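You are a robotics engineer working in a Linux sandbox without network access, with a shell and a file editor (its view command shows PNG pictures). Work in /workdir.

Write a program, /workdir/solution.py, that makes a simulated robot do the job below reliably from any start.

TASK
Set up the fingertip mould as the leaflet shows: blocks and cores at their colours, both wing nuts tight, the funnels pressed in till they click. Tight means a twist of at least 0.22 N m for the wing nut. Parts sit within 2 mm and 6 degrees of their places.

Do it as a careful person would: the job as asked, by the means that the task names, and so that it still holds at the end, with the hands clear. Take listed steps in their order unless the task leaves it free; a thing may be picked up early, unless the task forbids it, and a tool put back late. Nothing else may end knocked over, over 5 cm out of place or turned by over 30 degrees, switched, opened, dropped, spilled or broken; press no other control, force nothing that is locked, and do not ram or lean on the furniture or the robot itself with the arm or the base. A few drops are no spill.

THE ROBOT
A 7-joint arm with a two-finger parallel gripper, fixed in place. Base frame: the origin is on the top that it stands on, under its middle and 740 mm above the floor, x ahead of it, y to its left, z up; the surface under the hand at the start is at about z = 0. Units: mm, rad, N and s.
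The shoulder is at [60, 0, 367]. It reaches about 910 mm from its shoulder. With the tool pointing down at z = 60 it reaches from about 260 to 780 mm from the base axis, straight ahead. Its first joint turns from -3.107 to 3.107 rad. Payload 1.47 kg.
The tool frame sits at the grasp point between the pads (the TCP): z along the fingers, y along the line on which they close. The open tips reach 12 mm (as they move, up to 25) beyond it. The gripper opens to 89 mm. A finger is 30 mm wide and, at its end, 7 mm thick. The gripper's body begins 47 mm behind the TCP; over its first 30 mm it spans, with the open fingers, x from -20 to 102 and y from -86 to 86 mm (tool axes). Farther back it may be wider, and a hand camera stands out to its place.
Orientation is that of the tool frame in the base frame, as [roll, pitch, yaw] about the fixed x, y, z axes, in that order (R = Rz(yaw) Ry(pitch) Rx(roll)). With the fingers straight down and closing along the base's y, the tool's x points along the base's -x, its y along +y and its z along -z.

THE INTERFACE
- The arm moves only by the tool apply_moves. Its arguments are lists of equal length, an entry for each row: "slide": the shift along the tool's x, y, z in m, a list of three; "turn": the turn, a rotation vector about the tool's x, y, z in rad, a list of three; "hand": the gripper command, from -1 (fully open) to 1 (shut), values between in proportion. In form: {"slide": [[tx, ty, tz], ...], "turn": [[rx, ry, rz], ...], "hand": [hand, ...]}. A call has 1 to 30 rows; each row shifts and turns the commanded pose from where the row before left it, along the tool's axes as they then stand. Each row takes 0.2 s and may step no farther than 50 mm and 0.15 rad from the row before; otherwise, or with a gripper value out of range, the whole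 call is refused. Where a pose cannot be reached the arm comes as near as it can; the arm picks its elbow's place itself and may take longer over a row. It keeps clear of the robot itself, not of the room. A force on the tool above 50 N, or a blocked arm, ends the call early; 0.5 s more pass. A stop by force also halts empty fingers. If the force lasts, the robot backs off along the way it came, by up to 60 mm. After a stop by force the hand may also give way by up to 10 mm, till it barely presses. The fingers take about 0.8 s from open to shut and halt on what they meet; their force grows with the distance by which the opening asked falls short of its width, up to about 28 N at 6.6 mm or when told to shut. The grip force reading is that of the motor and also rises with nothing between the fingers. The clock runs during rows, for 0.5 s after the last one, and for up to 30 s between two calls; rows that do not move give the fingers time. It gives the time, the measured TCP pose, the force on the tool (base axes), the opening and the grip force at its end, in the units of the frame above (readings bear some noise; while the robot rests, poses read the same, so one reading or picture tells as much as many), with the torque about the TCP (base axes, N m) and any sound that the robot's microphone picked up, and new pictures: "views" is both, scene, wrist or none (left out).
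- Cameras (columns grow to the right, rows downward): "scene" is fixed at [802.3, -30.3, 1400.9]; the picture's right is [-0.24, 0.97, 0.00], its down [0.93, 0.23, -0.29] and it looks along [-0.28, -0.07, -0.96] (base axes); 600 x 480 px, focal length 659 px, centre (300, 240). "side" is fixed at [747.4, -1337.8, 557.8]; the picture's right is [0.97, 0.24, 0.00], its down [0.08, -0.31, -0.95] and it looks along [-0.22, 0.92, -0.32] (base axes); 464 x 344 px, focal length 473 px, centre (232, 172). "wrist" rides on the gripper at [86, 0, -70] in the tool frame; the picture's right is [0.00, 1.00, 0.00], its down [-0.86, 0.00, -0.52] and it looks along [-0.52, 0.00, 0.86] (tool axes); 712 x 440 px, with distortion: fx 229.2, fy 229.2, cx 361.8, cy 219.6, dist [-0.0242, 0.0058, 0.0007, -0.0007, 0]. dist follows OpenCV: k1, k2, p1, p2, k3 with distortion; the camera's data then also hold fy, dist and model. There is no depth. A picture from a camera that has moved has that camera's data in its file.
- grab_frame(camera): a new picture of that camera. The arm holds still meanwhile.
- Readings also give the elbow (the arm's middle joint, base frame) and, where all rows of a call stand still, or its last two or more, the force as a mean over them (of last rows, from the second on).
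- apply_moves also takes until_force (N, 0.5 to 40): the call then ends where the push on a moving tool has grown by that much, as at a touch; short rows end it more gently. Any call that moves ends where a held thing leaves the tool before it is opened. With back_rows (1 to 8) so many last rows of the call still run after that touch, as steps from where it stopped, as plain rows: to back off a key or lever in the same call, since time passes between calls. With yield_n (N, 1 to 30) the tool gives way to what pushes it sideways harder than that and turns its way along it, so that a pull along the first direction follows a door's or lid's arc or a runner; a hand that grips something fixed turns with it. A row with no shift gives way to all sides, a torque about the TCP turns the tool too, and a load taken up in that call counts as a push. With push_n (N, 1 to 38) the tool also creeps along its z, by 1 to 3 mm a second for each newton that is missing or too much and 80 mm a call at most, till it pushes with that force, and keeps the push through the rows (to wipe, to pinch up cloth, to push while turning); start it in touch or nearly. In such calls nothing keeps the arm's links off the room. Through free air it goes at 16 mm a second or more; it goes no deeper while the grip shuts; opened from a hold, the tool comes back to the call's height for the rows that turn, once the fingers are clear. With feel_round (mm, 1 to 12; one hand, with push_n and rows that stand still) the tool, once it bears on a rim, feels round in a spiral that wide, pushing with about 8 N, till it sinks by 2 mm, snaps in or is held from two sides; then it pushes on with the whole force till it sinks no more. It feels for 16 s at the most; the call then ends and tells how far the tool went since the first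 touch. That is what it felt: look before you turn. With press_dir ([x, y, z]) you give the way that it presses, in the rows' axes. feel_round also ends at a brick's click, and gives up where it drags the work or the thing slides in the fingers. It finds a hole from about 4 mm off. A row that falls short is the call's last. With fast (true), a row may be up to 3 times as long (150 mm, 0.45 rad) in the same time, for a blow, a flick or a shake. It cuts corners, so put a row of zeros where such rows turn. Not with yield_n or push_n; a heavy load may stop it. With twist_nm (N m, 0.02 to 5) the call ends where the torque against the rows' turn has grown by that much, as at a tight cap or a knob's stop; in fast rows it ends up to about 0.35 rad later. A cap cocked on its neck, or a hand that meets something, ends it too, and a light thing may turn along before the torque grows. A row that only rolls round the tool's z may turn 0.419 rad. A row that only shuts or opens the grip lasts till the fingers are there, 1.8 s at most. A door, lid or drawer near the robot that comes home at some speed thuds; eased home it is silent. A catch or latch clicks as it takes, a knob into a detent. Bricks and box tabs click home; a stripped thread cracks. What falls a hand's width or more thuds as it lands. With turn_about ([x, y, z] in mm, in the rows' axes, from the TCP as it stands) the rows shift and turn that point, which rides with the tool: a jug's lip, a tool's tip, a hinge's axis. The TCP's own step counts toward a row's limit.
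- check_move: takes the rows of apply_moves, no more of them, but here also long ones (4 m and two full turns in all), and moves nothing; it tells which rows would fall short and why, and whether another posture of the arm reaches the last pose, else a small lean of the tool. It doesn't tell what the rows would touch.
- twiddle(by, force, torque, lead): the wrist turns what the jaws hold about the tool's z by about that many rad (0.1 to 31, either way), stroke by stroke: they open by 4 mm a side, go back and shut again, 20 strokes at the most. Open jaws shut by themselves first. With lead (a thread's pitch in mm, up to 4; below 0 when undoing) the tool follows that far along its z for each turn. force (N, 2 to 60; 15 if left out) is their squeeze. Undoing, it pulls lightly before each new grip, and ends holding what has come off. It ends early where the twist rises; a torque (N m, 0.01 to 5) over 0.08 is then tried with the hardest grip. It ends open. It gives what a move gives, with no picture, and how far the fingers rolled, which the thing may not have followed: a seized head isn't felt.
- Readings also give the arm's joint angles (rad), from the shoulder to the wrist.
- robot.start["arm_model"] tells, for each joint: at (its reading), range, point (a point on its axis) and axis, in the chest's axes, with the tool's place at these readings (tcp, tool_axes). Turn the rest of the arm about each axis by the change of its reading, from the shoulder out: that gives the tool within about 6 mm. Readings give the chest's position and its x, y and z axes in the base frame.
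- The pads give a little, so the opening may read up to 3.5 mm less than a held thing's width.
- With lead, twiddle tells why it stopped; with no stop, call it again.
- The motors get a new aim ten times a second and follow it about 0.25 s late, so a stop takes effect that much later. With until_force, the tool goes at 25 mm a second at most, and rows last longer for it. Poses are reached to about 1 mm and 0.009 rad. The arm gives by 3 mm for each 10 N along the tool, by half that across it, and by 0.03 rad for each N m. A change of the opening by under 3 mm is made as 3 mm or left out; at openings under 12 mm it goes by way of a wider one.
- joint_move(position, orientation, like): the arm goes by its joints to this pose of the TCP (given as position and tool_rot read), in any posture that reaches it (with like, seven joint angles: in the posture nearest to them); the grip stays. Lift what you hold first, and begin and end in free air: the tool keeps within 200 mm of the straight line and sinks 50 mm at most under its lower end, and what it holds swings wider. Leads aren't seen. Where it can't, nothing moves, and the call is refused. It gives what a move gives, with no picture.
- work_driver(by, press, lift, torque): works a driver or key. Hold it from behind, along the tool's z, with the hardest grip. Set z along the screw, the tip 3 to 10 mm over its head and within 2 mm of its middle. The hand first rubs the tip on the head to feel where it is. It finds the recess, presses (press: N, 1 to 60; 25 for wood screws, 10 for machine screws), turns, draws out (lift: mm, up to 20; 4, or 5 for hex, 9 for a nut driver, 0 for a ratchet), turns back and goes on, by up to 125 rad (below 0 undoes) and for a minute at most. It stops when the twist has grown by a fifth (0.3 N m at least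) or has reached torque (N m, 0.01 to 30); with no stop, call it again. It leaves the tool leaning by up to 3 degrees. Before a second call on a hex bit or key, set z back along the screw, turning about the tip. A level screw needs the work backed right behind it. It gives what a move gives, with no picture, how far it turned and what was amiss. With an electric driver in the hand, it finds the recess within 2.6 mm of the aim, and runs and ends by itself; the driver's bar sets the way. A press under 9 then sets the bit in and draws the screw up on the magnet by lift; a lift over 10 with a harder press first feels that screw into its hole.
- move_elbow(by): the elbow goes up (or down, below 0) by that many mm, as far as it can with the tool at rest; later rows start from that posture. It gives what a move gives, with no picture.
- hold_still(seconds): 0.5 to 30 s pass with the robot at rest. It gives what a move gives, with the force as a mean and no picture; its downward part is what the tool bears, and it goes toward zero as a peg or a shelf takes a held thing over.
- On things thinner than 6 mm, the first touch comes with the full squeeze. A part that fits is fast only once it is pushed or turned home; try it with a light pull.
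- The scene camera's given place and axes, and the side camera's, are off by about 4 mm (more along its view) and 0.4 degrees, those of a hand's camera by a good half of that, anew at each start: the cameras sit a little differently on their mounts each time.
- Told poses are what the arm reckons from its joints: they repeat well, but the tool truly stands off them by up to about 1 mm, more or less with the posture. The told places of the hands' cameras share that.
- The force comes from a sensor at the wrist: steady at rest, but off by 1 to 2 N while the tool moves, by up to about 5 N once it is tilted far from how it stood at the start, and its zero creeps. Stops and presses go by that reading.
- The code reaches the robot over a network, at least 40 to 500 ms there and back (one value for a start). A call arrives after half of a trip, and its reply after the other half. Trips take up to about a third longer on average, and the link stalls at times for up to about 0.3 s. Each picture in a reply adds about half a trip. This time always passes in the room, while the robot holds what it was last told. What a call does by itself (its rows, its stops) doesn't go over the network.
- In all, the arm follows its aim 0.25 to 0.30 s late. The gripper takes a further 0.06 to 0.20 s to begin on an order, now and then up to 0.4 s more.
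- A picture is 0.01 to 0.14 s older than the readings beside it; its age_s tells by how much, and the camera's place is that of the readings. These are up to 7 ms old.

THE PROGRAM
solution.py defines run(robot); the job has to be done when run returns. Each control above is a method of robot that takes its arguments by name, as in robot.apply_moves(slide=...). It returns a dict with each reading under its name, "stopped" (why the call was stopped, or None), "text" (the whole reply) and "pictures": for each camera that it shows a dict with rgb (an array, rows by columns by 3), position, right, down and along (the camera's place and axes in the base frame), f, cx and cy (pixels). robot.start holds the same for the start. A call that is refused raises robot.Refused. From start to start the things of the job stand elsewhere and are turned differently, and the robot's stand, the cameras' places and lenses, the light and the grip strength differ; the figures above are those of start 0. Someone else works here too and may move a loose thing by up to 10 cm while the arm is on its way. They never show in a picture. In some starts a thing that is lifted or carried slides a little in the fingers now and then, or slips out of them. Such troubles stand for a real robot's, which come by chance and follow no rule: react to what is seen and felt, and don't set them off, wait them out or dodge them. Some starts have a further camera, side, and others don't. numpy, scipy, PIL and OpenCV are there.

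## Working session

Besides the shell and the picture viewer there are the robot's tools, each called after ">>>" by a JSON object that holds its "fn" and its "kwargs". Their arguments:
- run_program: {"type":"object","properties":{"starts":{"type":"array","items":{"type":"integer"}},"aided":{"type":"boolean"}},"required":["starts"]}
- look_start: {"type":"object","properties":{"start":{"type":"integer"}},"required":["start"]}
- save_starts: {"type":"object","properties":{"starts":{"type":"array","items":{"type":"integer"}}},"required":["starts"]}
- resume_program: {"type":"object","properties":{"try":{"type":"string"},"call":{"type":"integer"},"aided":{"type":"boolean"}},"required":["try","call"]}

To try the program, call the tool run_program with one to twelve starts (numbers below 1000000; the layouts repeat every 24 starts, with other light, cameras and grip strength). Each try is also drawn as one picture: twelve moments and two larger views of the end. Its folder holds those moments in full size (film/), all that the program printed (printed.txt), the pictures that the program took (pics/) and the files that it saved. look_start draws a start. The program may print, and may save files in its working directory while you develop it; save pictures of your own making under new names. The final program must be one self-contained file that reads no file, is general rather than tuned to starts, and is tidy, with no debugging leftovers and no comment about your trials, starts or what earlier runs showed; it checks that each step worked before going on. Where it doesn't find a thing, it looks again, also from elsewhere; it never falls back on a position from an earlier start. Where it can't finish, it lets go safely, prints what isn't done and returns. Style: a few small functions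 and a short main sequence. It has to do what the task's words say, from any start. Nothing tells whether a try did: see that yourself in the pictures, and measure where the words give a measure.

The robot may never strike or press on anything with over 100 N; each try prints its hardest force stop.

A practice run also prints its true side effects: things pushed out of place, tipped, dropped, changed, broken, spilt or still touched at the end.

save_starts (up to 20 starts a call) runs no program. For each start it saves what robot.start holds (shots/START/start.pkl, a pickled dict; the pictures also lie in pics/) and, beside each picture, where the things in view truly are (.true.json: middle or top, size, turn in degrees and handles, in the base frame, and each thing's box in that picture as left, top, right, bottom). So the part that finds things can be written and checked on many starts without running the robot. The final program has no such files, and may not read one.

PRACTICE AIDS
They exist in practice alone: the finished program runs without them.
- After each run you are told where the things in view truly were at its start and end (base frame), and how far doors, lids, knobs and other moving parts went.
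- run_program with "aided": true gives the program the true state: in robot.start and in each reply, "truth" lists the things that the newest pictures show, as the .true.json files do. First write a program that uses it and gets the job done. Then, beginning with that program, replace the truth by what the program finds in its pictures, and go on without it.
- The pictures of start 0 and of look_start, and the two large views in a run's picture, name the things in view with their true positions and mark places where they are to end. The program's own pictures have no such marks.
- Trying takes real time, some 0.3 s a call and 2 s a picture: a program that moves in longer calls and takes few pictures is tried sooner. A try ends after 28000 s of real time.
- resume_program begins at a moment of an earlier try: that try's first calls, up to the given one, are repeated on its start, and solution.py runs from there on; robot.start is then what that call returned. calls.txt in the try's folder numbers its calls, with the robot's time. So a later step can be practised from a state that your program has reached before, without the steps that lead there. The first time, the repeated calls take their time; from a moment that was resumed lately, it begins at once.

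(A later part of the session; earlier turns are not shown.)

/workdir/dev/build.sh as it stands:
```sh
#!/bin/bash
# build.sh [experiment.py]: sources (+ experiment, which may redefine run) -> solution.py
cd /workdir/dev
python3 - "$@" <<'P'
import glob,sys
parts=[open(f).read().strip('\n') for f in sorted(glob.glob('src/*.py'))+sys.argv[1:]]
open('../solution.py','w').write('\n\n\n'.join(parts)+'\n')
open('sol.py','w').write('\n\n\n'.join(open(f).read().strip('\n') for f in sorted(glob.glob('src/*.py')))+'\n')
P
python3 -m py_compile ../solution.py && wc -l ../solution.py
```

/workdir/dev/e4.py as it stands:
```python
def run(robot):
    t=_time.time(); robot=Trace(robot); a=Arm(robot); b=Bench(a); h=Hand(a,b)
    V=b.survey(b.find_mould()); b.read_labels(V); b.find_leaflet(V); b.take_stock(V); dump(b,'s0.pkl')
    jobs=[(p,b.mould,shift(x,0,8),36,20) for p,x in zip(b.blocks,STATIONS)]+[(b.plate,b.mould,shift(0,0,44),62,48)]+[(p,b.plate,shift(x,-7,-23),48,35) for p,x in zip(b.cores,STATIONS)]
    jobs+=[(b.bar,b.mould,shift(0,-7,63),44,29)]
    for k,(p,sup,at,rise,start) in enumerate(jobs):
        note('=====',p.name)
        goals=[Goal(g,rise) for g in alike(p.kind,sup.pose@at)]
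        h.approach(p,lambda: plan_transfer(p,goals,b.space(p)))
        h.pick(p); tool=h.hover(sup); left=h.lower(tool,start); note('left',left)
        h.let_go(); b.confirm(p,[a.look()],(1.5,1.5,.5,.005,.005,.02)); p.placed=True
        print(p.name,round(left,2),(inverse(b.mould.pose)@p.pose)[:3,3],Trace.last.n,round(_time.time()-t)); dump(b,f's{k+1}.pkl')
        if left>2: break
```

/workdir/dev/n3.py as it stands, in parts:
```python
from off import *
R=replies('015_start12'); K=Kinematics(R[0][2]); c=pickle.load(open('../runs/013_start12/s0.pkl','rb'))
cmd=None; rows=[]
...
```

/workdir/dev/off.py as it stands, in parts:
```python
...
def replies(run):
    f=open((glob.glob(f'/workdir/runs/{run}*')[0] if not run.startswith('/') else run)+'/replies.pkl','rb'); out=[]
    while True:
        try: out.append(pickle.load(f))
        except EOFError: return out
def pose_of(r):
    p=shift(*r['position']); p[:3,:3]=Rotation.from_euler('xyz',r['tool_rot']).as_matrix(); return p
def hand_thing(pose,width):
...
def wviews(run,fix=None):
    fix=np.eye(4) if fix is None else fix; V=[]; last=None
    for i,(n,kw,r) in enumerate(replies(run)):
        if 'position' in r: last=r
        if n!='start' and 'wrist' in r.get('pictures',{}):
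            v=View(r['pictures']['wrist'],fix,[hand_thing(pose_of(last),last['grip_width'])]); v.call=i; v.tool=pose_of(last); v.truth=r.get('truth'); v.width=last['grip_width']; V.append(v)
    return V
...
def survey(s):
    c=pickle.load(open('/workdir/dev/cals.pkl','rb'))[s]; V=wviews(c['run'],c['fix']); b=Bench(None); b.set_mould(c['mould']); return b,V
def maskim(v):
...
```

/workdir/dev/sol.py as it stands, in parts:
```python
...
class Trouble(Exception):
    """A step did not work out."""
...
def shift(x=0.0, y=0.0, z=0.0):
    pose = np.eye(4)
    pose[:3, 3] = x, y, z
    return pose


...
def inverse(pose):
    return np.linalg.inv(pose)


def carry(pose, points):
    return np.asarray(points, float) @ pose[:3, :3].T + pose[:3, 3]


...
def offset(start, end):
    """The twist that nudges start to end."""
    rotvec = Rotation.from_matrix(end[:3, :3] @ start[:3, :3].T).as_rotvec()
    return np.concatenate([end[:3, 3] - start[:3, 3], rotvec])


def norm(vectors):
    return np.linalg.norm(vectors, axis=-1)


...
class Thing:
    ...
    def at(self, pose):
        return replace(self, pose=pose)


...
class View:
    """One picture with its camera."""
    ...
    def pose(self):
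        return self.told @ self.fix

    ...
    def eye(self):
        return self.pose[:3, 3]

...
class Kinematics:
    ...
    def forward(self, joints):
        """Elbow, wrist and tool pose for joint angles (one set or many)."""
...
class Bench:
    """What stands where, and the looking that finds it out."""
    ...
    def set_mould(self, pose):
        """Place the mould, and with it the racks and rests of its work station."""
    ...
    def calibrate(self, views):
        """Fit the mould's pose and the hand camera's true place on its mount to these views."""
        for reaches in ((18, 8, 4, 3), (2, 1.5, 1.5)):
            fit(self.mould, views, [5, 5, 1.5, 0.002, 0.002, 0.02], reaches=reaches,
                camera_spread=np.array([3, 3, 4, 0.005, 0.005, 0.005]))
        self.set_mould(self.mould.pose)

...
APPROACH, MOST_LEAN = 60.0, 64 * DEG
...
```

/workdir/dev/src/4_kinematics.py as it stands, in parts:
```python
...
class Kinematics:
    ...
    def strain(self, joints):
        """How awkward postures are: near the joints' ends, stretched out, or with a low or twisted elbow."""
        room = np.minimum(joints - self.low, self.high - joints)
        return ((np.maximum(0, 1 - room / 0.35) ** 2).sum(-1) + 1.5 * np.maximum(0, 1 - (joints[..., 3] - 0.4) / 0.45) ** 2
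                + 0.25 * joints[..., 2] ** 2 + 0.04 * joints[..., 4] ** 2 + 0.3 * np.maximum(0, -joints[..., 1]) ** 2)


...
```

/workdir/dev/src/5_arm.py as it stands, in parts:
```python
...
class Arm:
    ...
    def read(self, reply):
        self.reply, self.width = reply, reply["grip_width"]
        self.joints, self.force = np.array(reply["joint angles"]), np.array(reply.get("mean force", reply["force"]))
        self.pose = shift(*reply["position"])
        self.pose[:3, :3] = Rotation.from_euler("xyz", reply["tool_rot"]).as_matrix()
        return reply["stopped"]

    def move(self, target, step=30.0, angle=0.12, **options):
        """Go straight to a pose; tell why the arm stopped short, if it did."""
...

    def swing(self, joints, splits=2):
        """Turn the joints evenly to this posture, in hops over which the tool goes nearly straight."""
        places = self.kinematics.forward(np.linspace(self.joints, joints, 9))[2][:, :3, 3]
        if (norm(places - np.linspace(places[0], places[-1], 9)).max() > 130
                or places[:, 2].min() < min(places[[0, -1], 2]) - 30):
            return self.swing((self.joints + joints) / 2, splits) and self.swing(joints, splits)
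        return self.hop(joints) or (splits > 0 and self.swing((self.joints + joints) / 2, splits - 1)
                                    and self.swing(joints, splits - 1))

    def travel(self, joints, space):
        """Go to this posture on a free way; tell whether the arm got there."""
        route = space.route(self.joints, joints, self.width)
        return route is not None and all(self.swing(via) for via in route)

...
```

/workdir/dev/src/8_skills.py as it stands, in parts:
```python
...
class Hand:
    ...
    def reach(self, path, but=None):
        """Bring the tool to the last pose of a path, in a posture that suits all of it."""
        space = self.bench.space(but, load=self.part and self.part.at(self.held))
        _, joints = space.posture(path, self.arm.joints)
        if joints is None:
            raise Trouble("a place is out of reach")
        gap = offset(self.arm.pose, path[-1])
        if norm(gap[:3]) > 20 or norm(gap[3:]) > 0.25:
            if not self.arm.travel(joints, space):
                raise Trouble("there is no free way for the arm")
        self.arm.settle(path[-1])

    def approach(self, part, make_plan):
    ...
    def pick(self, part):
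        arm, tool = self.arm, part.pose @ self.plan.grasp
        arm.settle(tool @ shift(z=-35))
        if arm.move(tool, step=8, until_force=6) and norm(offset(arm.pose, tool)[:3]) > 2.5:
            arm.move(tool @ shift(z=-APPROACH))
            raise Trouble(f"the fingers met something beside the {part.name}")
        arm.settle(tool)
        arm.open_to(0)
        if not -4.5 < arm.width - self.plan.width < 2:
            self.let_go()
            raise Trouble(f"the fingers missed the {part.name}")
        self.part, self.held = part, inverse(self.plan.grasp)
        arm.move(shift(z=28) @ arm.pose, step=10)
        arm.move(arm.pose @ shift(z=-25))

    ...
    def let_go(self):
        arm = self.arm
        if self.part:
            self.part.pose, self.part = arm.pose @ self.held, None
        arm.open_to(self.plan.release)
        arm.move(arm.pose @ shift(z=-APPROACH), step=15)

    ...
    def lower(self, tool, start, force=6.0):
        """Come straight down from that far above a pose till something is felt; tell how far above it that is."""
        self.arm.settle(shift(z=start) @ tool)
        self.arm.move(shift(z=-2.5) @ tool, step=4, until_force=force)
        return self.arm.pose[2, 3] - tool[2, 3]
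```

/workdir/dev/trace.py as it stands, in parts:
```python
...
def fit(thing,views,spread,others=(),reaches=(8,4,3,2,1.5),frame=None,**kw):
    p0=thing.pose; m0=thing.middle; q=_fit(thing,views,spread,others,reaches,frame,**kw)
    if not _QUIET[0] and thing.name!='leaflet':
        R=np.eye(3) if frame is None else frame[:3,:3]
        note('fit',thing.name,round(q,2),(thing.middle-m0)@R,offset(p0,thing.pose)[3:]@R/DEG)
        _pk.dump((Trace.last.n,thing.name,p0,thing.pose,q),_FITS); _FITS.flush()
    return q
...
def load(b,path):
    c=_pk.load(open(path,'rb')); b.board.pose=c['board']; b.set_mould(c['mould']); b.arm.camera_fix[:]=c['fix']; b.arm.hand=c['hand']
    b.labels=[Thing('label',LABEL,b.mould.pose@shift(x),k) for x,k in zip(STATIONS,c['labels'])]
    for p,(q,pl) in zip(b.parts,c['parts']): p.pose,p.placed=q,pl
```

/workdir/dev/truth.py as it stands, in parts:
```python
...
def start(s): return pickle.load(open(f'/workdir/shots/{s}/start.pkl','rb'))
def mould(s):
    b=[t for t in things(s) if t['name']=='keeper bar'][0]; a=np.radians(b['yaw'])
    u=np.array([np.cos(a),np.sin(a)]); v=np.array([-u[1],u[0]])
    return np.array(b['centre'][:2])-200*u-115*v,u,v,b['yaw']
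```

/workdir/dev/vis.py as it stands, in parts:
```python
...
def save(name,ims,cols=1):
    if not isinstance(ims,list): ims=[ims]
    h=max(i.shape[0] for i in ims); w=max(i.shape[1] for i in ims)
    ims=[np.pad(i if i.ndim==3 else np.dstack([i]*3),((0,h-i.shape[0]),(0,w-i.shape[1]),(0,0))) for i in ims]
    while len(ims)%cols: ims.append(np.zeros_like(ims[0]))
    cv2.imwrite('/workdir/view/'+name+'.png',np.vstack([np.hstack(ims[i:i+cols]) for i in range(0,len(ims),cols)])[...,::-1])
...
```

```bash
cd /workdir/dev; head -22 ../runs/016_start12/calls.log | cut -c1-260; grep -c REFUSED ../runs/016_start12/calls.log; grep -v "^[0-9]* joint  -> [^ ]* [^ ]* [^ ]* [0-9.]* $" ../runs/016_start12/calls.log | tail -n +14 | cut -c1-230 | head -50
```

```text
1 joint_move  REFUSED it found no way there; nothing moved [ 0.89  0.23 -0.8   2.3  -2.63 -0.63  1.28] from [1.037, 0.335, -0.337, 2.265, -1.326, -0.07, 0.522]
  # 1 False [ 0.14  0.1   0.46 -0.04  1.3   0.56 -0.75]
2 joint  -> [424.9,288.6,180.7] [0.0,-0.4,-0.5] [0.04,0.04,0.02] 49.9 
  # 0.5 True [-0.01  0.    0.01 -0.   -0.   -0.    0.  ]
3 joint  -> [428.1,355.6,183.1] [-0.4,-0.2,-0.4] [0.0,-0.02,0.0] 49.9 
  # 0.25 True [-0.02 -0.    0.03 -0.01 -0.04  0.01  0.03]
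4 joint  -> [424.7,288.8,180.9] [0.1,-0.4,-0.2] [0.01,0.06,0.01] 49.9 
  # 0.5 True [ 0.03  0.   -0.03  0.01  0.04 -0.01 -0.04]
5 joint  -> [408.0,205.9,178.2] [0.2,0.1,-0.5] [0.0,0.03,-0.01] 49.9 
  # 0.75 True [ 0.01  0.   -0.01  0.    0.    0.    0.  ]
6 joint  -> [380.1,108.1,181.5] [-0.1,-0.3,-0.8] [0.06,-0.01,0.01] 49.9 
  # 1 True [ 0. -0. -0.  0. -0.  0.  0.]
7 joint_move  REFUSED it found no way there; nothing moved [ 1.04  0.34 -0.34  2.26 -1.33 -0.07  0.52] from [0.895, 0.229, -0.799, 2.304, -2.628, -0.63, 1.279]
  # 0 False [-0.14 -0.11 -0.46  0.04 -1.3  -0.56  0.76]
8 joint  -> [380.1,108.1,181.4] [-0.2,-0.2,-0.5] [0.01,-0.02,0.0] 49.9 
  # 1 True [ 0.   -0.   -0.    0.   -0.    0.01  0.  ]
9 joint  -> [441.2,-73.0,259.9] [0.3,0.1,-1.0] [0.0,0.05,0.01] 49.9 
10 joint  -> [361.0,-336.0,322.5] [-0.7,0.2,-1.5] [-0.04,-0.13,0.02] 49.9 
11 joint  -> [374.0,368.2,273.6] [-0.1,0.2,-1.1] [-0.03,0.0,0.01] 49.9 
12 joint  -> [429.9,176.7,152.8] [0.1,0.0,-0.9] [0.01,0.01,0.0] 49.9 
13 joint  -> [419.2,12.1,175.2] [-0.3,0.0,-1.3] [-0.01,-0.06,0.0] 49.9 
14 joint  -> [280.0,344.2,300.1] [0.3,-0.1,-0.2] [0.0,0.05,0.01] 49.9 
11
30 joint_move  REFUSED it found no way there; nothing moved [-0.85  0.72 -0.44  1.45 -2.88 -0.98 -2.4 ] from [-1.988, -0.454, 1.299, 2.306, -2.578, -0.948, -0.478]
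32 joint_move  REFUSED it found no way there; nothing moved [-1.7   0.4   1.49  2.12 -1.08  1.02  1.7 ] from [-2.002, -1.042, 0.984, 2.707, -2.056, -1.239, 1.833]
34 joint_move  REFUSED it found no way there; nothing moved [-1.48 -0.36  1.1   2.47 -2.74 -0.92 -0.2 ] from [-0.576, 0.276, 0.115, 2.29, -2.655, -0.71, 0.983]
38 joint_move  REFUSED it found no way there; nothing moved [-1.12 -0.3   1.1   2.5  -2.78 -0.82 -1.1 ] from [-0.618, 0.888, -0.093, 1.075, -2.876, -0.951, -0.654]
41 joint_move  REFUSED it found no way there; nothing moved [-1.74  0.72  0.77  1.77 -0.61  0.83  3.  ] from [-1.166, 0.059, -0.215, 2.576, -2.78, -0.367, 2.197]
46 joint_move  REFUSED it found no way there; nothing moved [-1.76  0.8   0.87  1.62 -0.68  0.99 -0.1 ] from [-1.1, 0.382, -0.016, 1.808, -2.658, -0.508, 2.325]
47 joint  -> [462.7,-260.9,131.6] [1.2,2.4,-1.3] [-0.27,0.12,0.0] 6.8 ['heard: thud', 'stopped: the held thing left the tool; the commanded pose is now the measured one']
```

```bash
cd /workdir/dev; awk '/joint  ->/{print $1,$NF}' ../runs/016_start12/calls.log | awk '{if($2!=p)print; p=$2}' | head -20; cat ../runs/016_start12/printed.txt | head
```

```text
2 49.9
47 one']
48 0.0
```

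```bash
cd /workdir/dev; cat > n5.py <<'E'
from off import *
H=pickle.load(open('../runs/016_start12/hops.pkl','rb')); K=Kinematics(truth.start(12))
rows=[]
for q0,q,ok,qe,dev,sink in H:
    T=K.forward(np.linspace(q0,q,21))[2]; R=Rotation.from_matrix(T[:,:3,:3])
    from scipy.spatial.transform import Slerp
    S=Slerp([0,1],R[[0,-1]])(np.linspace(0,1,21)); ad=(R*S.inv()).magnitude().max()
    tilt=np.degrees(np.arccos(-T[:,2,2])); pl=T[:,:3,3]
    rows.append((ok,round(dev),round(sink),round(ad,2),round(tilt.max()-max(tilt[0],tilt[-1])),round(abs(q-q0).max(),2),round(norm(pl[-1]-pl[0])),round(abs(qe-q).max(),2),q0.round(1),q.round(1)))
for r in rows:
    if not r[0]: print(*r)
print()
A=np.array([r[1:8] for r in rows if r[0]]); print(np.percentile(A,[50,90,100],axis=0))
for r in rows:
    if r[0] and r[7]>0.15: print(*r)
E
python3 n5.py
```

```text
False 65 20 0.41 0 1.87 235 1.87 [ 1.2  0.9 -1.4  2.  -2.3 -1.2  1.8] [-0.7 -0.3  0.2  2.3 -2.9 -0.7  2.8]
False 42 2 3.01 0 2.5 292 2.5 [ 1.2  0.9 -1.4  2.  -2.3 -1.2  1.8] [ 1.2 -0.6 -0.5  2.6 -3.  -0.5 -0.7]
False 44 0 0.32 4 1.68 218 1.68 [ 1.2  0.8 -0.6  1.6 -2.6 -0.9 -0.5] [-0.5 -0.1  0.9  2.2 -2.9 -0.8 -0.3]
False 138 0 0.44 21 1.92 351 1.92 [-2.  -0.5  1.3  2.3 -2.6 -0.9 -0.5] [-0.9  0.7 -0.4  1.4 -2.9 -1.  -2.4]
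False 121 1 0.5 20 2.26 270 2.26 [-2.  -1.   1.   2.7 -2.1 -1.2  1.8] [-1.7  0.4  1.5  2.1 -1.1  1.   1.7]
False 44 0 0.19 1 1.18 107 1.18 [-0.6  0.3  0.1  2.3 -2.7 -0.7  1. ] [-1.5 -0.4  1.1  2.5 -2.7 -0.9 -0.2]
False 144 0 0.34 10 1.42 452 1.42 [-0.6  0.9 -0.1  1.1 -2.9 -1.  -0.7] [-1.1 -0.3  1.1  2.5 -2.8 -0.8 -1.1]
False 124 0 0.5 24 2.17 316 2.17 [-1.2  0.1 -0.2  2.6 -2.8 -0.4  2.2] [-1.7  0.7  0.8  1.8 -0.6  0.8  3. ]
False 146 0 0.63 21 2.42 116 2.42 [-1.1  0.4 -0.   1.8 -2.7 -0.5  2.3] [-1.8  0.8  0.9  1.6 -0.7  1.  -0.1]
False 28 0 0.07 0 1.92 272 0.47 [-1.1  0.4 -0.   1.8 -2.7 -0.5  2.3] [ 0.   0.8 -0.7  1.7 -2.6 -0.8  0.4]

[[ 46.5     0.      0.135   0.      1.36  246.      0.03 ]
 [119.1    20.2     0.342   1.1     2.301 451.5     0.08 ]
 [147.     35.      3.14   29.      2.5   707.      0.15 ]]
```

```bash
cd /workdir/dev
python3 - <<'E'
s=open('src/8_skills.py').read()
s=s.replace("""        if norm(gap[:3]) > 20 or norm(gap[3:]) > 0.25:
            if not self.arm.travel(joints, space):
                raise Trouble("there is no free way for the arm")
        self.arm.settle(path[-1])
""","""        if norm(gap[:3]) < 20 and norm(gap[3:]) < 0.25:
            self.arm.move(path[-1])
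        elif not self.arm.travel(joints, space):
            raise Trouble("there is no free way for the arm")
""")
s=s.replace("arm.settle(tool @ shift(z=-35))","arm.move(tool @ shift(z=-35))").replace("        arm.settle(tool)\n","")
s=s.replace("shift(z=28) @ arm.pose","shift(z=28) @ arm.aim").replace("arm.move(arm.pose @ shift(z=-25))","arm.move(arm.aim @ shift(z=-25))").replace("arm.move(arm.pose @ shift(z=-APPROACH), step=15)","arm.move(arm.aim @ shift(z=-APPROACH), step=15)")
s=s.replace("self.arm.settle(shift(z=start) @ tool)","self.arm.move(shift(z=start) @ tool)")
open('src/8_skills.py','w').write(s)
s=open('src/5_arm.py').read().replace("splits=2","splits=3")
open('src/5_arm.py','w').write(s)
s=open('src/4_kinematics.py').read().replace("0.04 * joints[..., 4] ** 2","0.1 * joints[..., 4] ** 2")
open('src/4_kinematics.py','w').write(s)
E
grep -n settle src/*; ./build.sh trace.py e4.py
```

```text
1269 ../solution.py
```

>>> {"fn": "run_program", "kwargs": {"starts": [12], "aided": true}}

```text
start 12: the program crashed; ended at 156 s after 67 calls; force stops 0; side effects: none; picture: runs/017_start12/film.png
truly, at the start (base frame, mm): cavity block middle [216.0, 366.0, 18.0], turned -90.0 degrees; finger core middle [198.0, 159.0, 21.0], turned 150.0 degrees; cavity block middle [187.0, 459.0, 18.0], turned -92.0 degrees; finger core middle [487.0, 421.0, 21.0], turned 130.0 degrees; cavity block middle [146.0, 234.0, 18.0], turned -163.0 degrees; finger core middle [245.0, 267.0, 21.0], turned -131.0 degrees; core plate middle [425.0, 280.0, 16.0], turned -90.0 degrees; keeper bar middle [425.0, -120.0, 17.0], turned -90.0 degrees; wing nut middle [201.0, -176.0, 9.0], turned 76.0 degrees; wing nut middle [229.0, -264.0, 9.0], turned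 20.0 degrees; pouring funnel middle [363.0, -184.0, 11.0], turned -23.0 degrees; pouring funnel middle [248.0, -131.0, 11.0], turned -166.0 degrees; pouring funnel middle [504.0, -217.0, 11.0], turned -44.0 degrees; leaflet middle [578.0, 109.0, 133.0], turned -88.0 degrees
truly, at the end (base frame, mm): cavity block middle [309.0, 140.0, 26.0], turned 90.0 degrees; finger core middle [198.0, 159.0, 21.0], turned 150.0 degrees; cavity block middle [310.0, 80.0, 26.0], turned -90.0 degrees; finger core middle [487.0, 421.0, 21.0], turned 130.0 degrees; cavity block middle [138.0, 148.0, 18.0], turned -163.0 degrees; finger core middle [245.0, 267.0, 21.0], turned -131.0 degrees; core plate middle [425.0, 280.0, 16.0], turned -90.0 degrees; keeper bar middle [425.0, -120.0, 17.0], turned -90.0 degrees; wing nut middle [201.0, -176.0, 9.0], turned 76.0 degrees; wing nut middle [229.0, -264.0, 9.0], turned 20.0 degrees; pouring funnel middle [363.0, -184.0, 11.0], turned -23.0 degrees; pouring funnel middle [248.0, -131.0, 11.0], turned -166.0 degrees; pouring funnel middle [504.0, -217.0, 11.0], turned -44.0 degrees
red block -0.42 [-60.18  -0.38   7.57] 40 98
yellow block 0.15 [ 0.35 -0.27  7.82] 58 128
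Traceback (most recent call last):
  File "solution.py", line 1265, in run
    h.approach(p,lambda: plan_transfer(p,goals,b.space(p)))
    ~~~~~~~~~~^^^^^^^^^^^^^^^^^^^^^^^^^^^^^^^^^^^^^^^^^^^^^
  File "solution.py", line 1142, in approach
    self.arm.open_to(self.plan.opening)
                     ^^^^^^^^^^^^^^^^^
AttributeError: 'NoneType' object has no attribute 'opening'
```

```bash
cd /workdir/dev; tail -n +56 ../runs/017_start12/calls.log | cut -c1-200 | tail -62
```

```text
33 joint  -> [460.3,96.3,250.0] [-0.4,0.1,-0.6] [-0.01,-0.04,-0.03] 49.9 
34 joint  -> [308.0,139.7,84.7] [-0.3,0.3,-1.1] [-0.03,-0.05,-0.01] 49.9 
35 apply n=1 d=[0,0,0] h=1.0 -> [308.0,139.7,84.7] [-0.1,0.3,-1.2] [-0.04,-0.03,-0.01] 49.9 ['mean force: [-0.12, 0.1, -1.2]']
  # fit red block 0.83 [0.27 1.27 0.05] [0.11 0.2  0.12]
  # fit red block 0.82 [0.31 1.22 0.02] [0.3  0.2  0.32]
  # fit mould 0.94 [0.01 0.51 0.24] [-0.03 -0.01  0.02]
36 apply n=1 d=[-0.7,-1.2,15.7] h=1.0 -> [308.7,140.3,68.5] [0.1,0.0,-1.3] [0.0,0.02,0.01] 49.9 
37 apply until_force=6.0 n=6 d=[0.0,0.0,22.5] h=1.0 -> [309.2,141.1,48.2] [0.0,0.4,0.1] [0.03,0.03,0.0] 49.9 ["stopped in row 6: the force on the tool changed by as much as was asked; the commanded po
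  # left -0.42123167840270526
38 apply n=1 d=[0,0,0] h=-0.35 -> [308.3,140.3,48.3] [-0.3,0.1,-0.5] [0.0,-0.05,0.0] 60.0 ['mean force: [-0.02, 0.19, -0.39]']
39 apply n=4 d=[-0.0,-0.0,-60.0] h=-0.35 -> [309.0,140.8,108.6] [0.3,0.2,-0.7] [-0.02,0.04,0.0] 60.0 
40 apply n=1 d=[0,0,0] h=-0.35 -> [308.9,140.8,108.2] [-0.1,0.1,-0.6] [-0.01,-0.01,-0.01] 60.0 ['mean force: [0.08, 0.03, -0.67]']
  # fit red block 0.96 [-0.61 -0.79 -0.23] [0.06 0.07 0.1 ]
  # ===== yellow block
  # plan yellow block 2 cost 2.0 w50 open66.0 rel60.0 lean 0,0 tcp[ 0.    0.   40.08] 4.4s
41 apply n=1 d=[0,0,0] h=-0.48 -> [308.8,140.6,108.1] [0.0,0.0,-0.6] [0.01,0.0,0.0] 66.0 ['mean force: [-0.04, -0.02, -0.69]']
42 joint  -> [138.2,365.6,97.1] [-0.5,0.0,-0.8] [-0.01,-0.06,0.01] 66.0 
43 joint  -> [186.7,458.0,100.2] [0.1,-0.1,-0.6] [0.03,0.01,-0.01] 66.0 
44 apply n=1 d=[0,0,0] h=-0.48 -> [186.7,458.1,100.3] [0.1,0.0,-0.6] [0.0,0.02,-0.01] 66.0 ['mean force: [-0.08, -0.03, -0.72]']
  # fit yellow block 0.98 [-0.8  -0.56 -0.13] [-0.21 -0.01  0.21]
45 apply n=1 d=[-0.6,-0.8,25.0] h=-0.48 -> [186.5,458.1,75.6] [0.2,-0.1,-0.4] [0.02,0.03,0.0] 66.0 
46 apply until_force=6 n=5 d=[-0.0,0.0,35.0] h=-0.48 -> [186.2,457.7,39.6] [-0.1,0.4,-0.4] [-0.05,-0.02,0.0] 66.0 
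47 apply n=1 d=[0,0,0] h=1.0 -> [186.2,457.9,40.1] [-0.2,0.1,-0.1] [-0.01,-0.06,0.0] 49.9 ['mean force: [-0.1, 0.23, -0.21]']
48 apply n=3 d=[-0.0,0.0,-28.0] h=1.0 -> [185.9,458.1,68.3] [-0.2,0.1,-0.9] [-0.02,-0.02,-0.01] 49.9 
49 apply n=1 d=[0.0,0.0,-25.0] h=1.0 -> [185.6,457.5,92.5] [-0.3,-0.1,-1.2] [0.01,-0.03,0.0] 49.9 
50 apply n=1 d=[0,0,0] h=1.0 -> [185.7,457.6,92.3] [-0.1,-0.3,-1.2] [0.04,-0.02,0.0] 49.9 ['mean force: [-0.16, -0.16, -1.24]']
  # fit yellow block 0.86 [-0.22 -1.22 -0.34] [-0.14  0.1   0.06]
  # fit yellow block 0.85 [-0.19 -1.21 -0.37] [-0.22  0.11  0.02]
51 joint  -> [456.8,47.7,235.2] [-0.2,0.0,-0.2] [0.0,0.0,-0.01] 49.9 
52 joint  -> [310.7,79.8,84.2] [-0.1,0.1,-1.0] [0.01,-0.03,-0.02] 49.9 
53 apply n=1 d=[0,0,0] h=1.0 -> [310.7,80.1,83.2] [-0.1,0.3,-1.4] [-0.03,0.0,0.0] 49.9 ['mean force: [-0.14, 0.05, -1.09]']
  # fit yellow block 0.82 [ 0.25 -0.39  0.19] [ 0.1  -0.04  0.  ]
  # fit yellow block 0.82 [ 0.24 -0.42  0.2 ] [ 0.18 -0.04  0.06]
  # fit mould 0.95 [-0.76 -0.12 -0.1 ] [ 0.02 -0.01  0.06]
54 apply n=1 d=[-0.4,-0.4,15.9] h=1.0 -> [309.9,79.3,67.6] [-0.1,0.0,-1.1] [0.01,-0.01,0.0] 49.9 
55 apply until_force=6.0 n=6 d=[-0.0,-0.0,22.5] h=1.0 -> [309.8,79.6,47.7] [0.3,-0.2,0.7] [-0.03,0.02,0.02] 49.9 ["stopped in row 6: the force on the tool changed by as much as was asked; the commande
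  # left 0.14940734663534982
56 apply n=1 d=[0,0,0] h=-0.35 -> [309.7,79.5,47.6] [-0.1,0.0,-0.4] [0.01,-0.01,0.0] 60.0 ['mean force: [-0.09, -0.04, -0.32]']
57 apply n=5 d=[-0.0,0.0,-60.0] h=-0.35 -> [309.7,79.2,107.5] [-0.2,0.0,-0.7] [0.02,-0.04,0.01] 60.0 
58 apply n=1 d=[0,0,0] h=-0.35 -> [309.8,79.3,107.3] [-0.4,0.1,-0.5] [-0.02,-0.05,0.0] 60.0 ['mean force: [-0.21, 0.02, -0.5]']
  # fit yellow block 0.96 [ 0.44 -0.09 -0.24] [-0.18 -0.    0.08]
  # ===== blue block
  # plan blue block 2 cost 3.3 w50 open66.0 rel60.0 lean 15,15 tcp[ 8.42  0.   42.71] 2.8s
59 apply n=1 d=[0,0,0] h=-0.48 -> [309.8,79.3,107.8] [-0.2,0.0,-0.3] [-0.01,-0.02,0.0] 66.0 ['mean force: [-0.29, 0.02, -0.42]']
60 joint  -> [298.0,254.4,171.8] [0.2,0.0,-0.4] [0.01,0.03,-0.01] 66.0 
61 joint  -> [166.7,241.5,100.5] [-0.1,0.0,-0.8] [0.01,0.02,-0.01] 66.0 
62 apply n=1 d=[0,0,0] h=-0.48 -> [167.2,241.8,100.8] [0.0,-0.2,-0.8] [0.04,0.03,-0.01] 66.0 ['mean force: [0.01, -0.04, -0.7]']
  # fit blue block 0.01 [0.2  0.23 0.  ] [-0.    0.01 -0.  ]
63 joint  -> [172.9,307.1,269.3] [0.1,0.1,-0.5] [0.0,0.02,-0.01] 66.0 
64 joint  -> [156.1,240.8,221.0] [-0.1,0.4,-0.4] [-0.06,-0.02,0.0] 66.0 
65 apply n=1 d=[0,0,0] h=-0.48 -> [156.1,240.8,220.9] [-0.2,0.3,-0.4] [-0.03,-0.01,0.0] 66.0 ['mean force: [-0.17, 0.34, -0.46]']
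66 joint  -> [144.4,220.7,220.3] [-0.1,0.0,-0.6] [0.01,-0.01,0.0] 66.0 
67 apply n=1 d=[0,0,0] h=-0.48 -> [144.4,220.9,220.5] [-0.3,0.1,-0.4] [0.01,-0.04,0.0] 66.0 ['mean force: [-0.17, 0.13, -0.47]']
  # locate blue block (array([141.32, 154.59,  22.67]), 94)
  # plan blue block 2 None 0.4s
```

View /workdir/runs/017_start12/film.png

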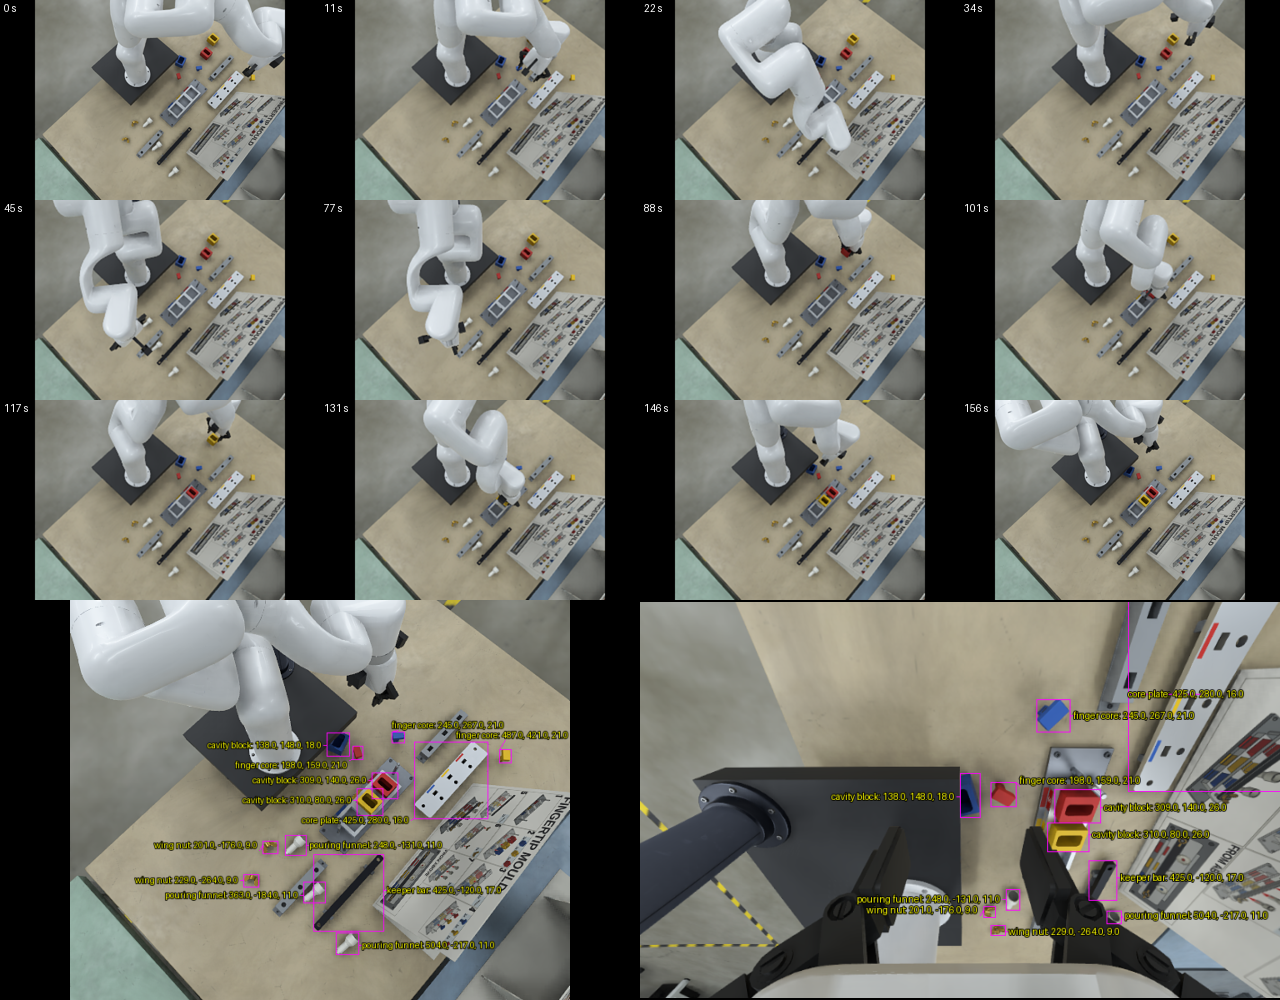

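```bash
cd /workdir/dev; cat > n6.py <<'E'
from off import *
for run in ('017_start12','015_start12'):
  R=replies(run)
  for i,(n,kw,r) in enumerate(R[:62]):
    if 'wrist' in r.get('pictures',{}) and 'position' in r and (run[2]=='7' or i<12):
        v=View(r['pictures']['wrist']); c=inverse(pose_of(r))@v.told
        print(i,c[:3,3].round(2),(Rotation.from_matrix(c[:3,:3]).as_rotvec()*1000).round(1),r['pictures']['wrist'].get('age_s'),r['joint angles'])
c=pickle.load(open('../runs/017_start12/s1.pkl','rb')); V=[v for v in wviews('017_start12',c['fix']) if v.call in(32,35,50,53)]
vis.save('a',[cv2.resize(v.rgb[150:400,230:490].astype(np.uint8),None,fx=2,fy=2) for v in V],2)
E
python3 n6.py
```

```text
0 [ 86.8    0.28 -69.8 ] [-425.5 -427.  1528.8] 0.019 [0.511, 0.084, 0.182, 2.03, -0.017, 1.03, -2.442]
3 [ 86.42  -0.37 -70.13] [-425.4 -426.8 1529. ] 0.033 [0.363, -0.668, -0.091, 2.819, -0.063, 0.991, -2.295]
5 [ 85.58   0.87 -69.71] [-425.3 -426.6 1527.7] 0.026 [0.609, 0.129, 0.257, 2.471, -0.344, 0.852, 2.705]
7 [ 85.21   0.04 -69.83] [-425.1 -425.3 1527.7] 0.027 [0.15, 0.037, 0.052, 2.522, -0.166, 1.007, -0.204]
9 [ 86.25  -0.64 -69.74] [-426.3 -424.9 1529.3] 0.028 [-0.885, 0.143, 0.709, 2.485, 0.037, 0.878, -2.81]
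12 [ 85.81   0.93 -70.13] [-426.4 -425.5 1529.2] 0.023 [-0.044, 0.171, -0.141, 2.599, -2.306, -0.635, -2.498]
15 [ 86.22   0.29 -70.13] [-427.1 -425.2 1529. ] 0.035 [0.705, -0.026, 0.356, 2.272, 0.014, 0.895, -2.611]
17 [ 85.3   -0.99 -70.1 ] [-426.2 -425.3 1529.1] 0.033 [0.997, -0.049, 0.07, 2.3, 0.002, 0.888, -0.508]
20 [ 84.7    0.08 -69.7 ] [-426.1 -425.5 1529.1] 0.025 [-0.576, -0.518, -0.237, 2.714, -0.147, 0.939, -0.698]
22 [ 86.39   0.72 -70.05] [-425.5 -426.6 1528. ] 0.043 [-0.803, -0.497, 0.009, 2.709, 0.0, 0.93, 1.3]
26 [ 85.46  -1.09 -69.87] [-426.6 -425.9 1528.5] 0.025 [1.196, 0.255, -0.024, 2.513, 0.017, 0.377, -0.401]
32 [ 85.6   -0.58 -69.9 ] [-426.1 -426.8 1528.9] 0.04 [1.178, 0.274, -0.007, 2.515, 0.005, 0.353, -0.398]
35 [ 85.68   0.69 -69.76] [-426.8 -425.5 1528.1] 0.039 [0.517, 0.072, -0.005, 2.899, -0.03, 0.169, 2.108]
40 [ 85.88   0.79 -69.86] [-427.3 -426.1 1528.2] 0.024 [0.518, -0.045, -0.005, 2.904, -0.017, 0.279, 2.103]
44 [ 85.55  -0.77 -70.04] [-426.4 -425.2 1529.1] 0.031 [1.223, 0.429, 0.073, 2.218, -0.063, 0.501, -0.187]
50 [ 85.35  -0.61 -70.14] [-425.3 -427.2 1529. ] 0.05 [1.215, 0.449, 0.082, 2.218, -0.079, 0.482, -0.175]
53 [ 85.36  -1.   -69.87] [-424.7 -425.7 1527.8] 0.048 [0.656, 0.035, -0.325, 2.967, 0.075, 0.143, -1.309]
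58 [ 85.86  -1.04 -69.97] [-425.6 -424.5 1528.1] 0.047 [0.675, -0.115, -0.422, 2.979, -0.183, 0.269, -1.136]
0 [ 84.48   0.54 -69.95] [-423.9 -425.7 1528.7] 0.039 [-0.808, -0.511, -0.007, 2.719, 0.0, 0.929, -0.29]
2 [ 84.95  -0.11 -69.78] [-425.9 -425.2 1529.1] 0.037 [-0.23, -0.166, 0.644, 2.978, 0.33, 0.305, 0.093]
3 [ 84.65   0.19 -69.78] [-425.6 -425.5 1529. ] 0.017 [-0.237, -0.145, 0.644, 2.991, 0.325, 0.276, 0.089]
4 [ 84.85   0.39 -69.98] [-426.1 -425.9 1529.3] 0.037 [-0.241, -0.15, 0.641, 2.983, 0.318, 0.288, 0.089]
5 [ 84.85   0.09 -70.08] [-425.  -425.6 1529.3] 0.037 [-0.239, -0.162, 0.635, 2.976, 0.323, 0.307, 0.082]
6 [ 84.55   0.09 -70.08] [-425.3 -425.3 1529.1] 0.018 [-0.25, -0.133, 0.66, 2.971, 0.291, 0.281, 0.124]
7 [ 85.05   0.09 -70.18] [-425.4 -425.9 1529.6] 0.028 [-0.229, -0.157, 0.635, 2.99, 0.333, 0.288, 0.082]
8 [ 84.79  -0.01 -69.71] [-426.8 -425.9 1528.4] 0.018 [-0.218, -0.175, 0.637, 2.985, 0.342, 0.307, 0.084]
9 [ 84.95  -0.08 -69.78] [-425.8 -425.8 1527.5] 0.018 [-0.227, -0.155, 0.639, 2.99, 0.333, 0.286, 0.087]
10 [ 84.78  -0.01 -69.86] [-425.6 -425.1 1528.8] 0.042 [-0.251, -0.127, 0.653, 2.979, 0.293, 0.271, 0.113]
11 [ 85.05   0.02 -70.28] [-425.5 -424.7 1527.6] 0.032 [-0.25, -0.138, 0.644, 2.978, 0.3, 0.283, 0.103]
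```

View /workdir/view/a.png

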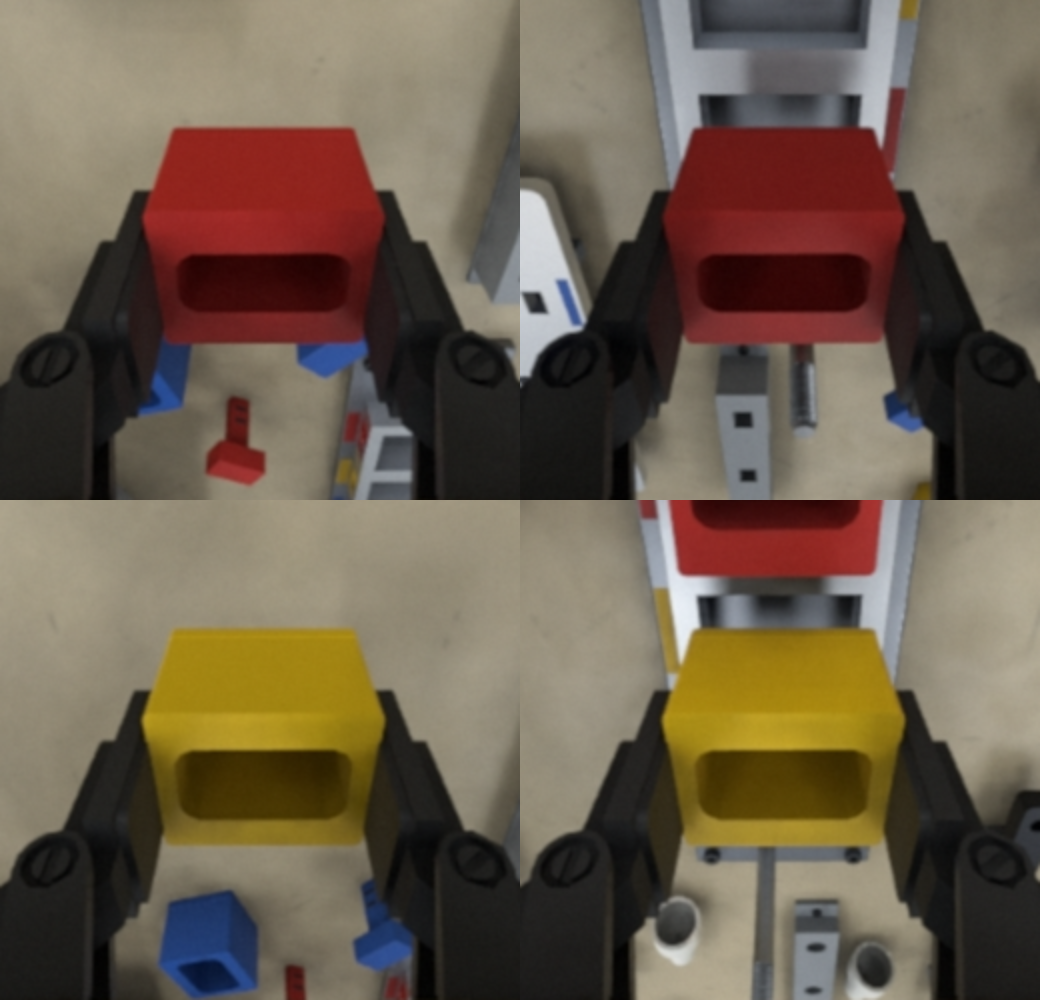

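```bash
cd /workdir/dev; cat > n7.py <<'E'
from off import *
for run in ('017_start12','009_start3','009_start8'):
  R=replies(run); V=wviews(run)
  C=np.array([inverse(v.tool)@v.told for v in V]); Rm=Rotation.from_matrix(C[:,:3,:3]).mean().as_matrix(); print(Rm.round(4), np.degrees(np.arctan2(-Rm[0,2],Rm[2,2])))
  A=np.vstack([np.hstack([v.tool[:3,:3],np.eye(3)*[1,1,0]]) for v in V]); y=np.concatenate([v.told[:3,3]-v.tool[:3,3] for v in V])
  x=np.linalg.lstsq(A,y,rcond=None)[0]; print(x,(A@x-y).std())
  print(np.array([v.told[:3,3]-carry(v.tool,x[:3]) for v in V]).round(1).T)
  mount=np.eye(4); mount[:3,:3]=Rm; mount[:3,3]=x[:3]
  c=pickle.load(open('cals.pkl','rb'))[int(run.split('start')[1])]
  for mode in ('told','read'):
    V=wviews(run)[:9]; b=Bench(None); b.set_mould(c['mould']); V[0].fix[:]=c['fix']
    if mode=='read':
        for v in V: v.told=v.tool@mount
    b.calibrate(V); b.calibrate(V); res=[]
    for v in V:
        m=b.mould.at(b.mould.pose); fit(m,[v],[2,2,1e-3,1e-5,1e-5,1e-5],reaches=(3,2,1.5)); res.append(m.middle-b.mould.middle)
    print(mode,b.mould.pose[:3,3],offset(np.eye(4),V[0].fix)*[1,1,1,1e3,1e3,1e3],'res',np.array(res).std(0))
E
python3 n7.py
```

```text
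[[-0.    -0.856 -0.517]
 [ 1.    -0.     0.   ]
 [-0.    -0.517  0.856]] 31.141887803958905
[ 85.635   0.018 -69.967  -0.839  -0.112   0.   ] 0.15486407274117422
[[-0.9 -0.9 -0.4 -0.9 -0.9 -0.6 -1.  -0.9 -1.  -1.1 -0.6 -0.7 -0.8 -0.8 -0.6 -1.  -1.1 -0.9 -0.8 -1. ]
 [ 0.1 -0.  -0.2 -0.2 -0.2 -0.1 -0.3 -0.1 -0.3 -0.2 -0.  -0.  -0.2 -0.1 -0.3 -0.3  0.2  0.   0.1 -0.1]
 [ 0.2 -0.3  0.1 -0.   0.1  0.2  0.1 -0.3  0.1 -0.1 -0.1 -0.2 -0.1  0.1  0.2 -0.1  0.   0.  -0.  -0.1]]
told [308.946  79.794  -0.286] [-0.789  1.127  1.984  1.332  2.556  2.434] res [0.22 0.44 0.  ]
read [309.707  79.86    0.142] [-0.332  0.968  1.532  0.401  1.163  1.607] res [0.24  0.421 0.   ]
[[-0.002 -0.856 -0.517]
 [ 1.    -0.001 -0.001]
 [ 0.    -0.517  0.856]] 31.13851211249612
[ 85.712  -0.022 -69.88    0.849  -0.155   0.   ] 0.24257472462789154
[[ 0.7  1.1  0.8  1.   0.9  1.2  1.   0.7  0.4]
 [-0.3  0.2 -0.4  0.2 -0.2 -0.1 -0.4 -0.2 -0.1]
 [ 0.3 -0.  -0.   0.  -0.   0.3 -0.1 -0.7  0.2]]
told [ 481.351 -112.869   -0.18 ] [ 0.803  2.033 -0.15   0.314  2.497  4.027] res [0.125 0.374 0.   ]
read [ 480.493 -113.024   -0.54 ] [-0.195  1.885  0.301  0.718  5.903  4.748] res [0.226 0.221 0.   ]
[[ 0.001 -0.856 -0.517]
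 [ 1.     0.001 -0.   ]
 [ 0.001 -0.517  0.856]] 31.13647275607342
[ 85.682   0.059 -69.834  -0.721   0.889   0.   ] 0.17715856806769228
[[-0.6 -0.8 -0.8 -0.7 -0.4 -1.  -0.8 -0.7 -0.7]
 [ 0.8  1.   0.6  0.8  0.9  1.   1.1  1.   0.9]
 [ 0.2 -0.4  0.1 -0.   0.1 -0.4  0.2  0.  -0.1]]
told [308.706  81.369  -0.493] [0.48  2.613 1.032 6.453 3.88  0.015] res [0.109 0.301 0.   ]
read [309.715  80.166   0.069] [0.849 2.156 0.597 3.79  3.325 0.285] res [0.148 0.233 0.   ]
```

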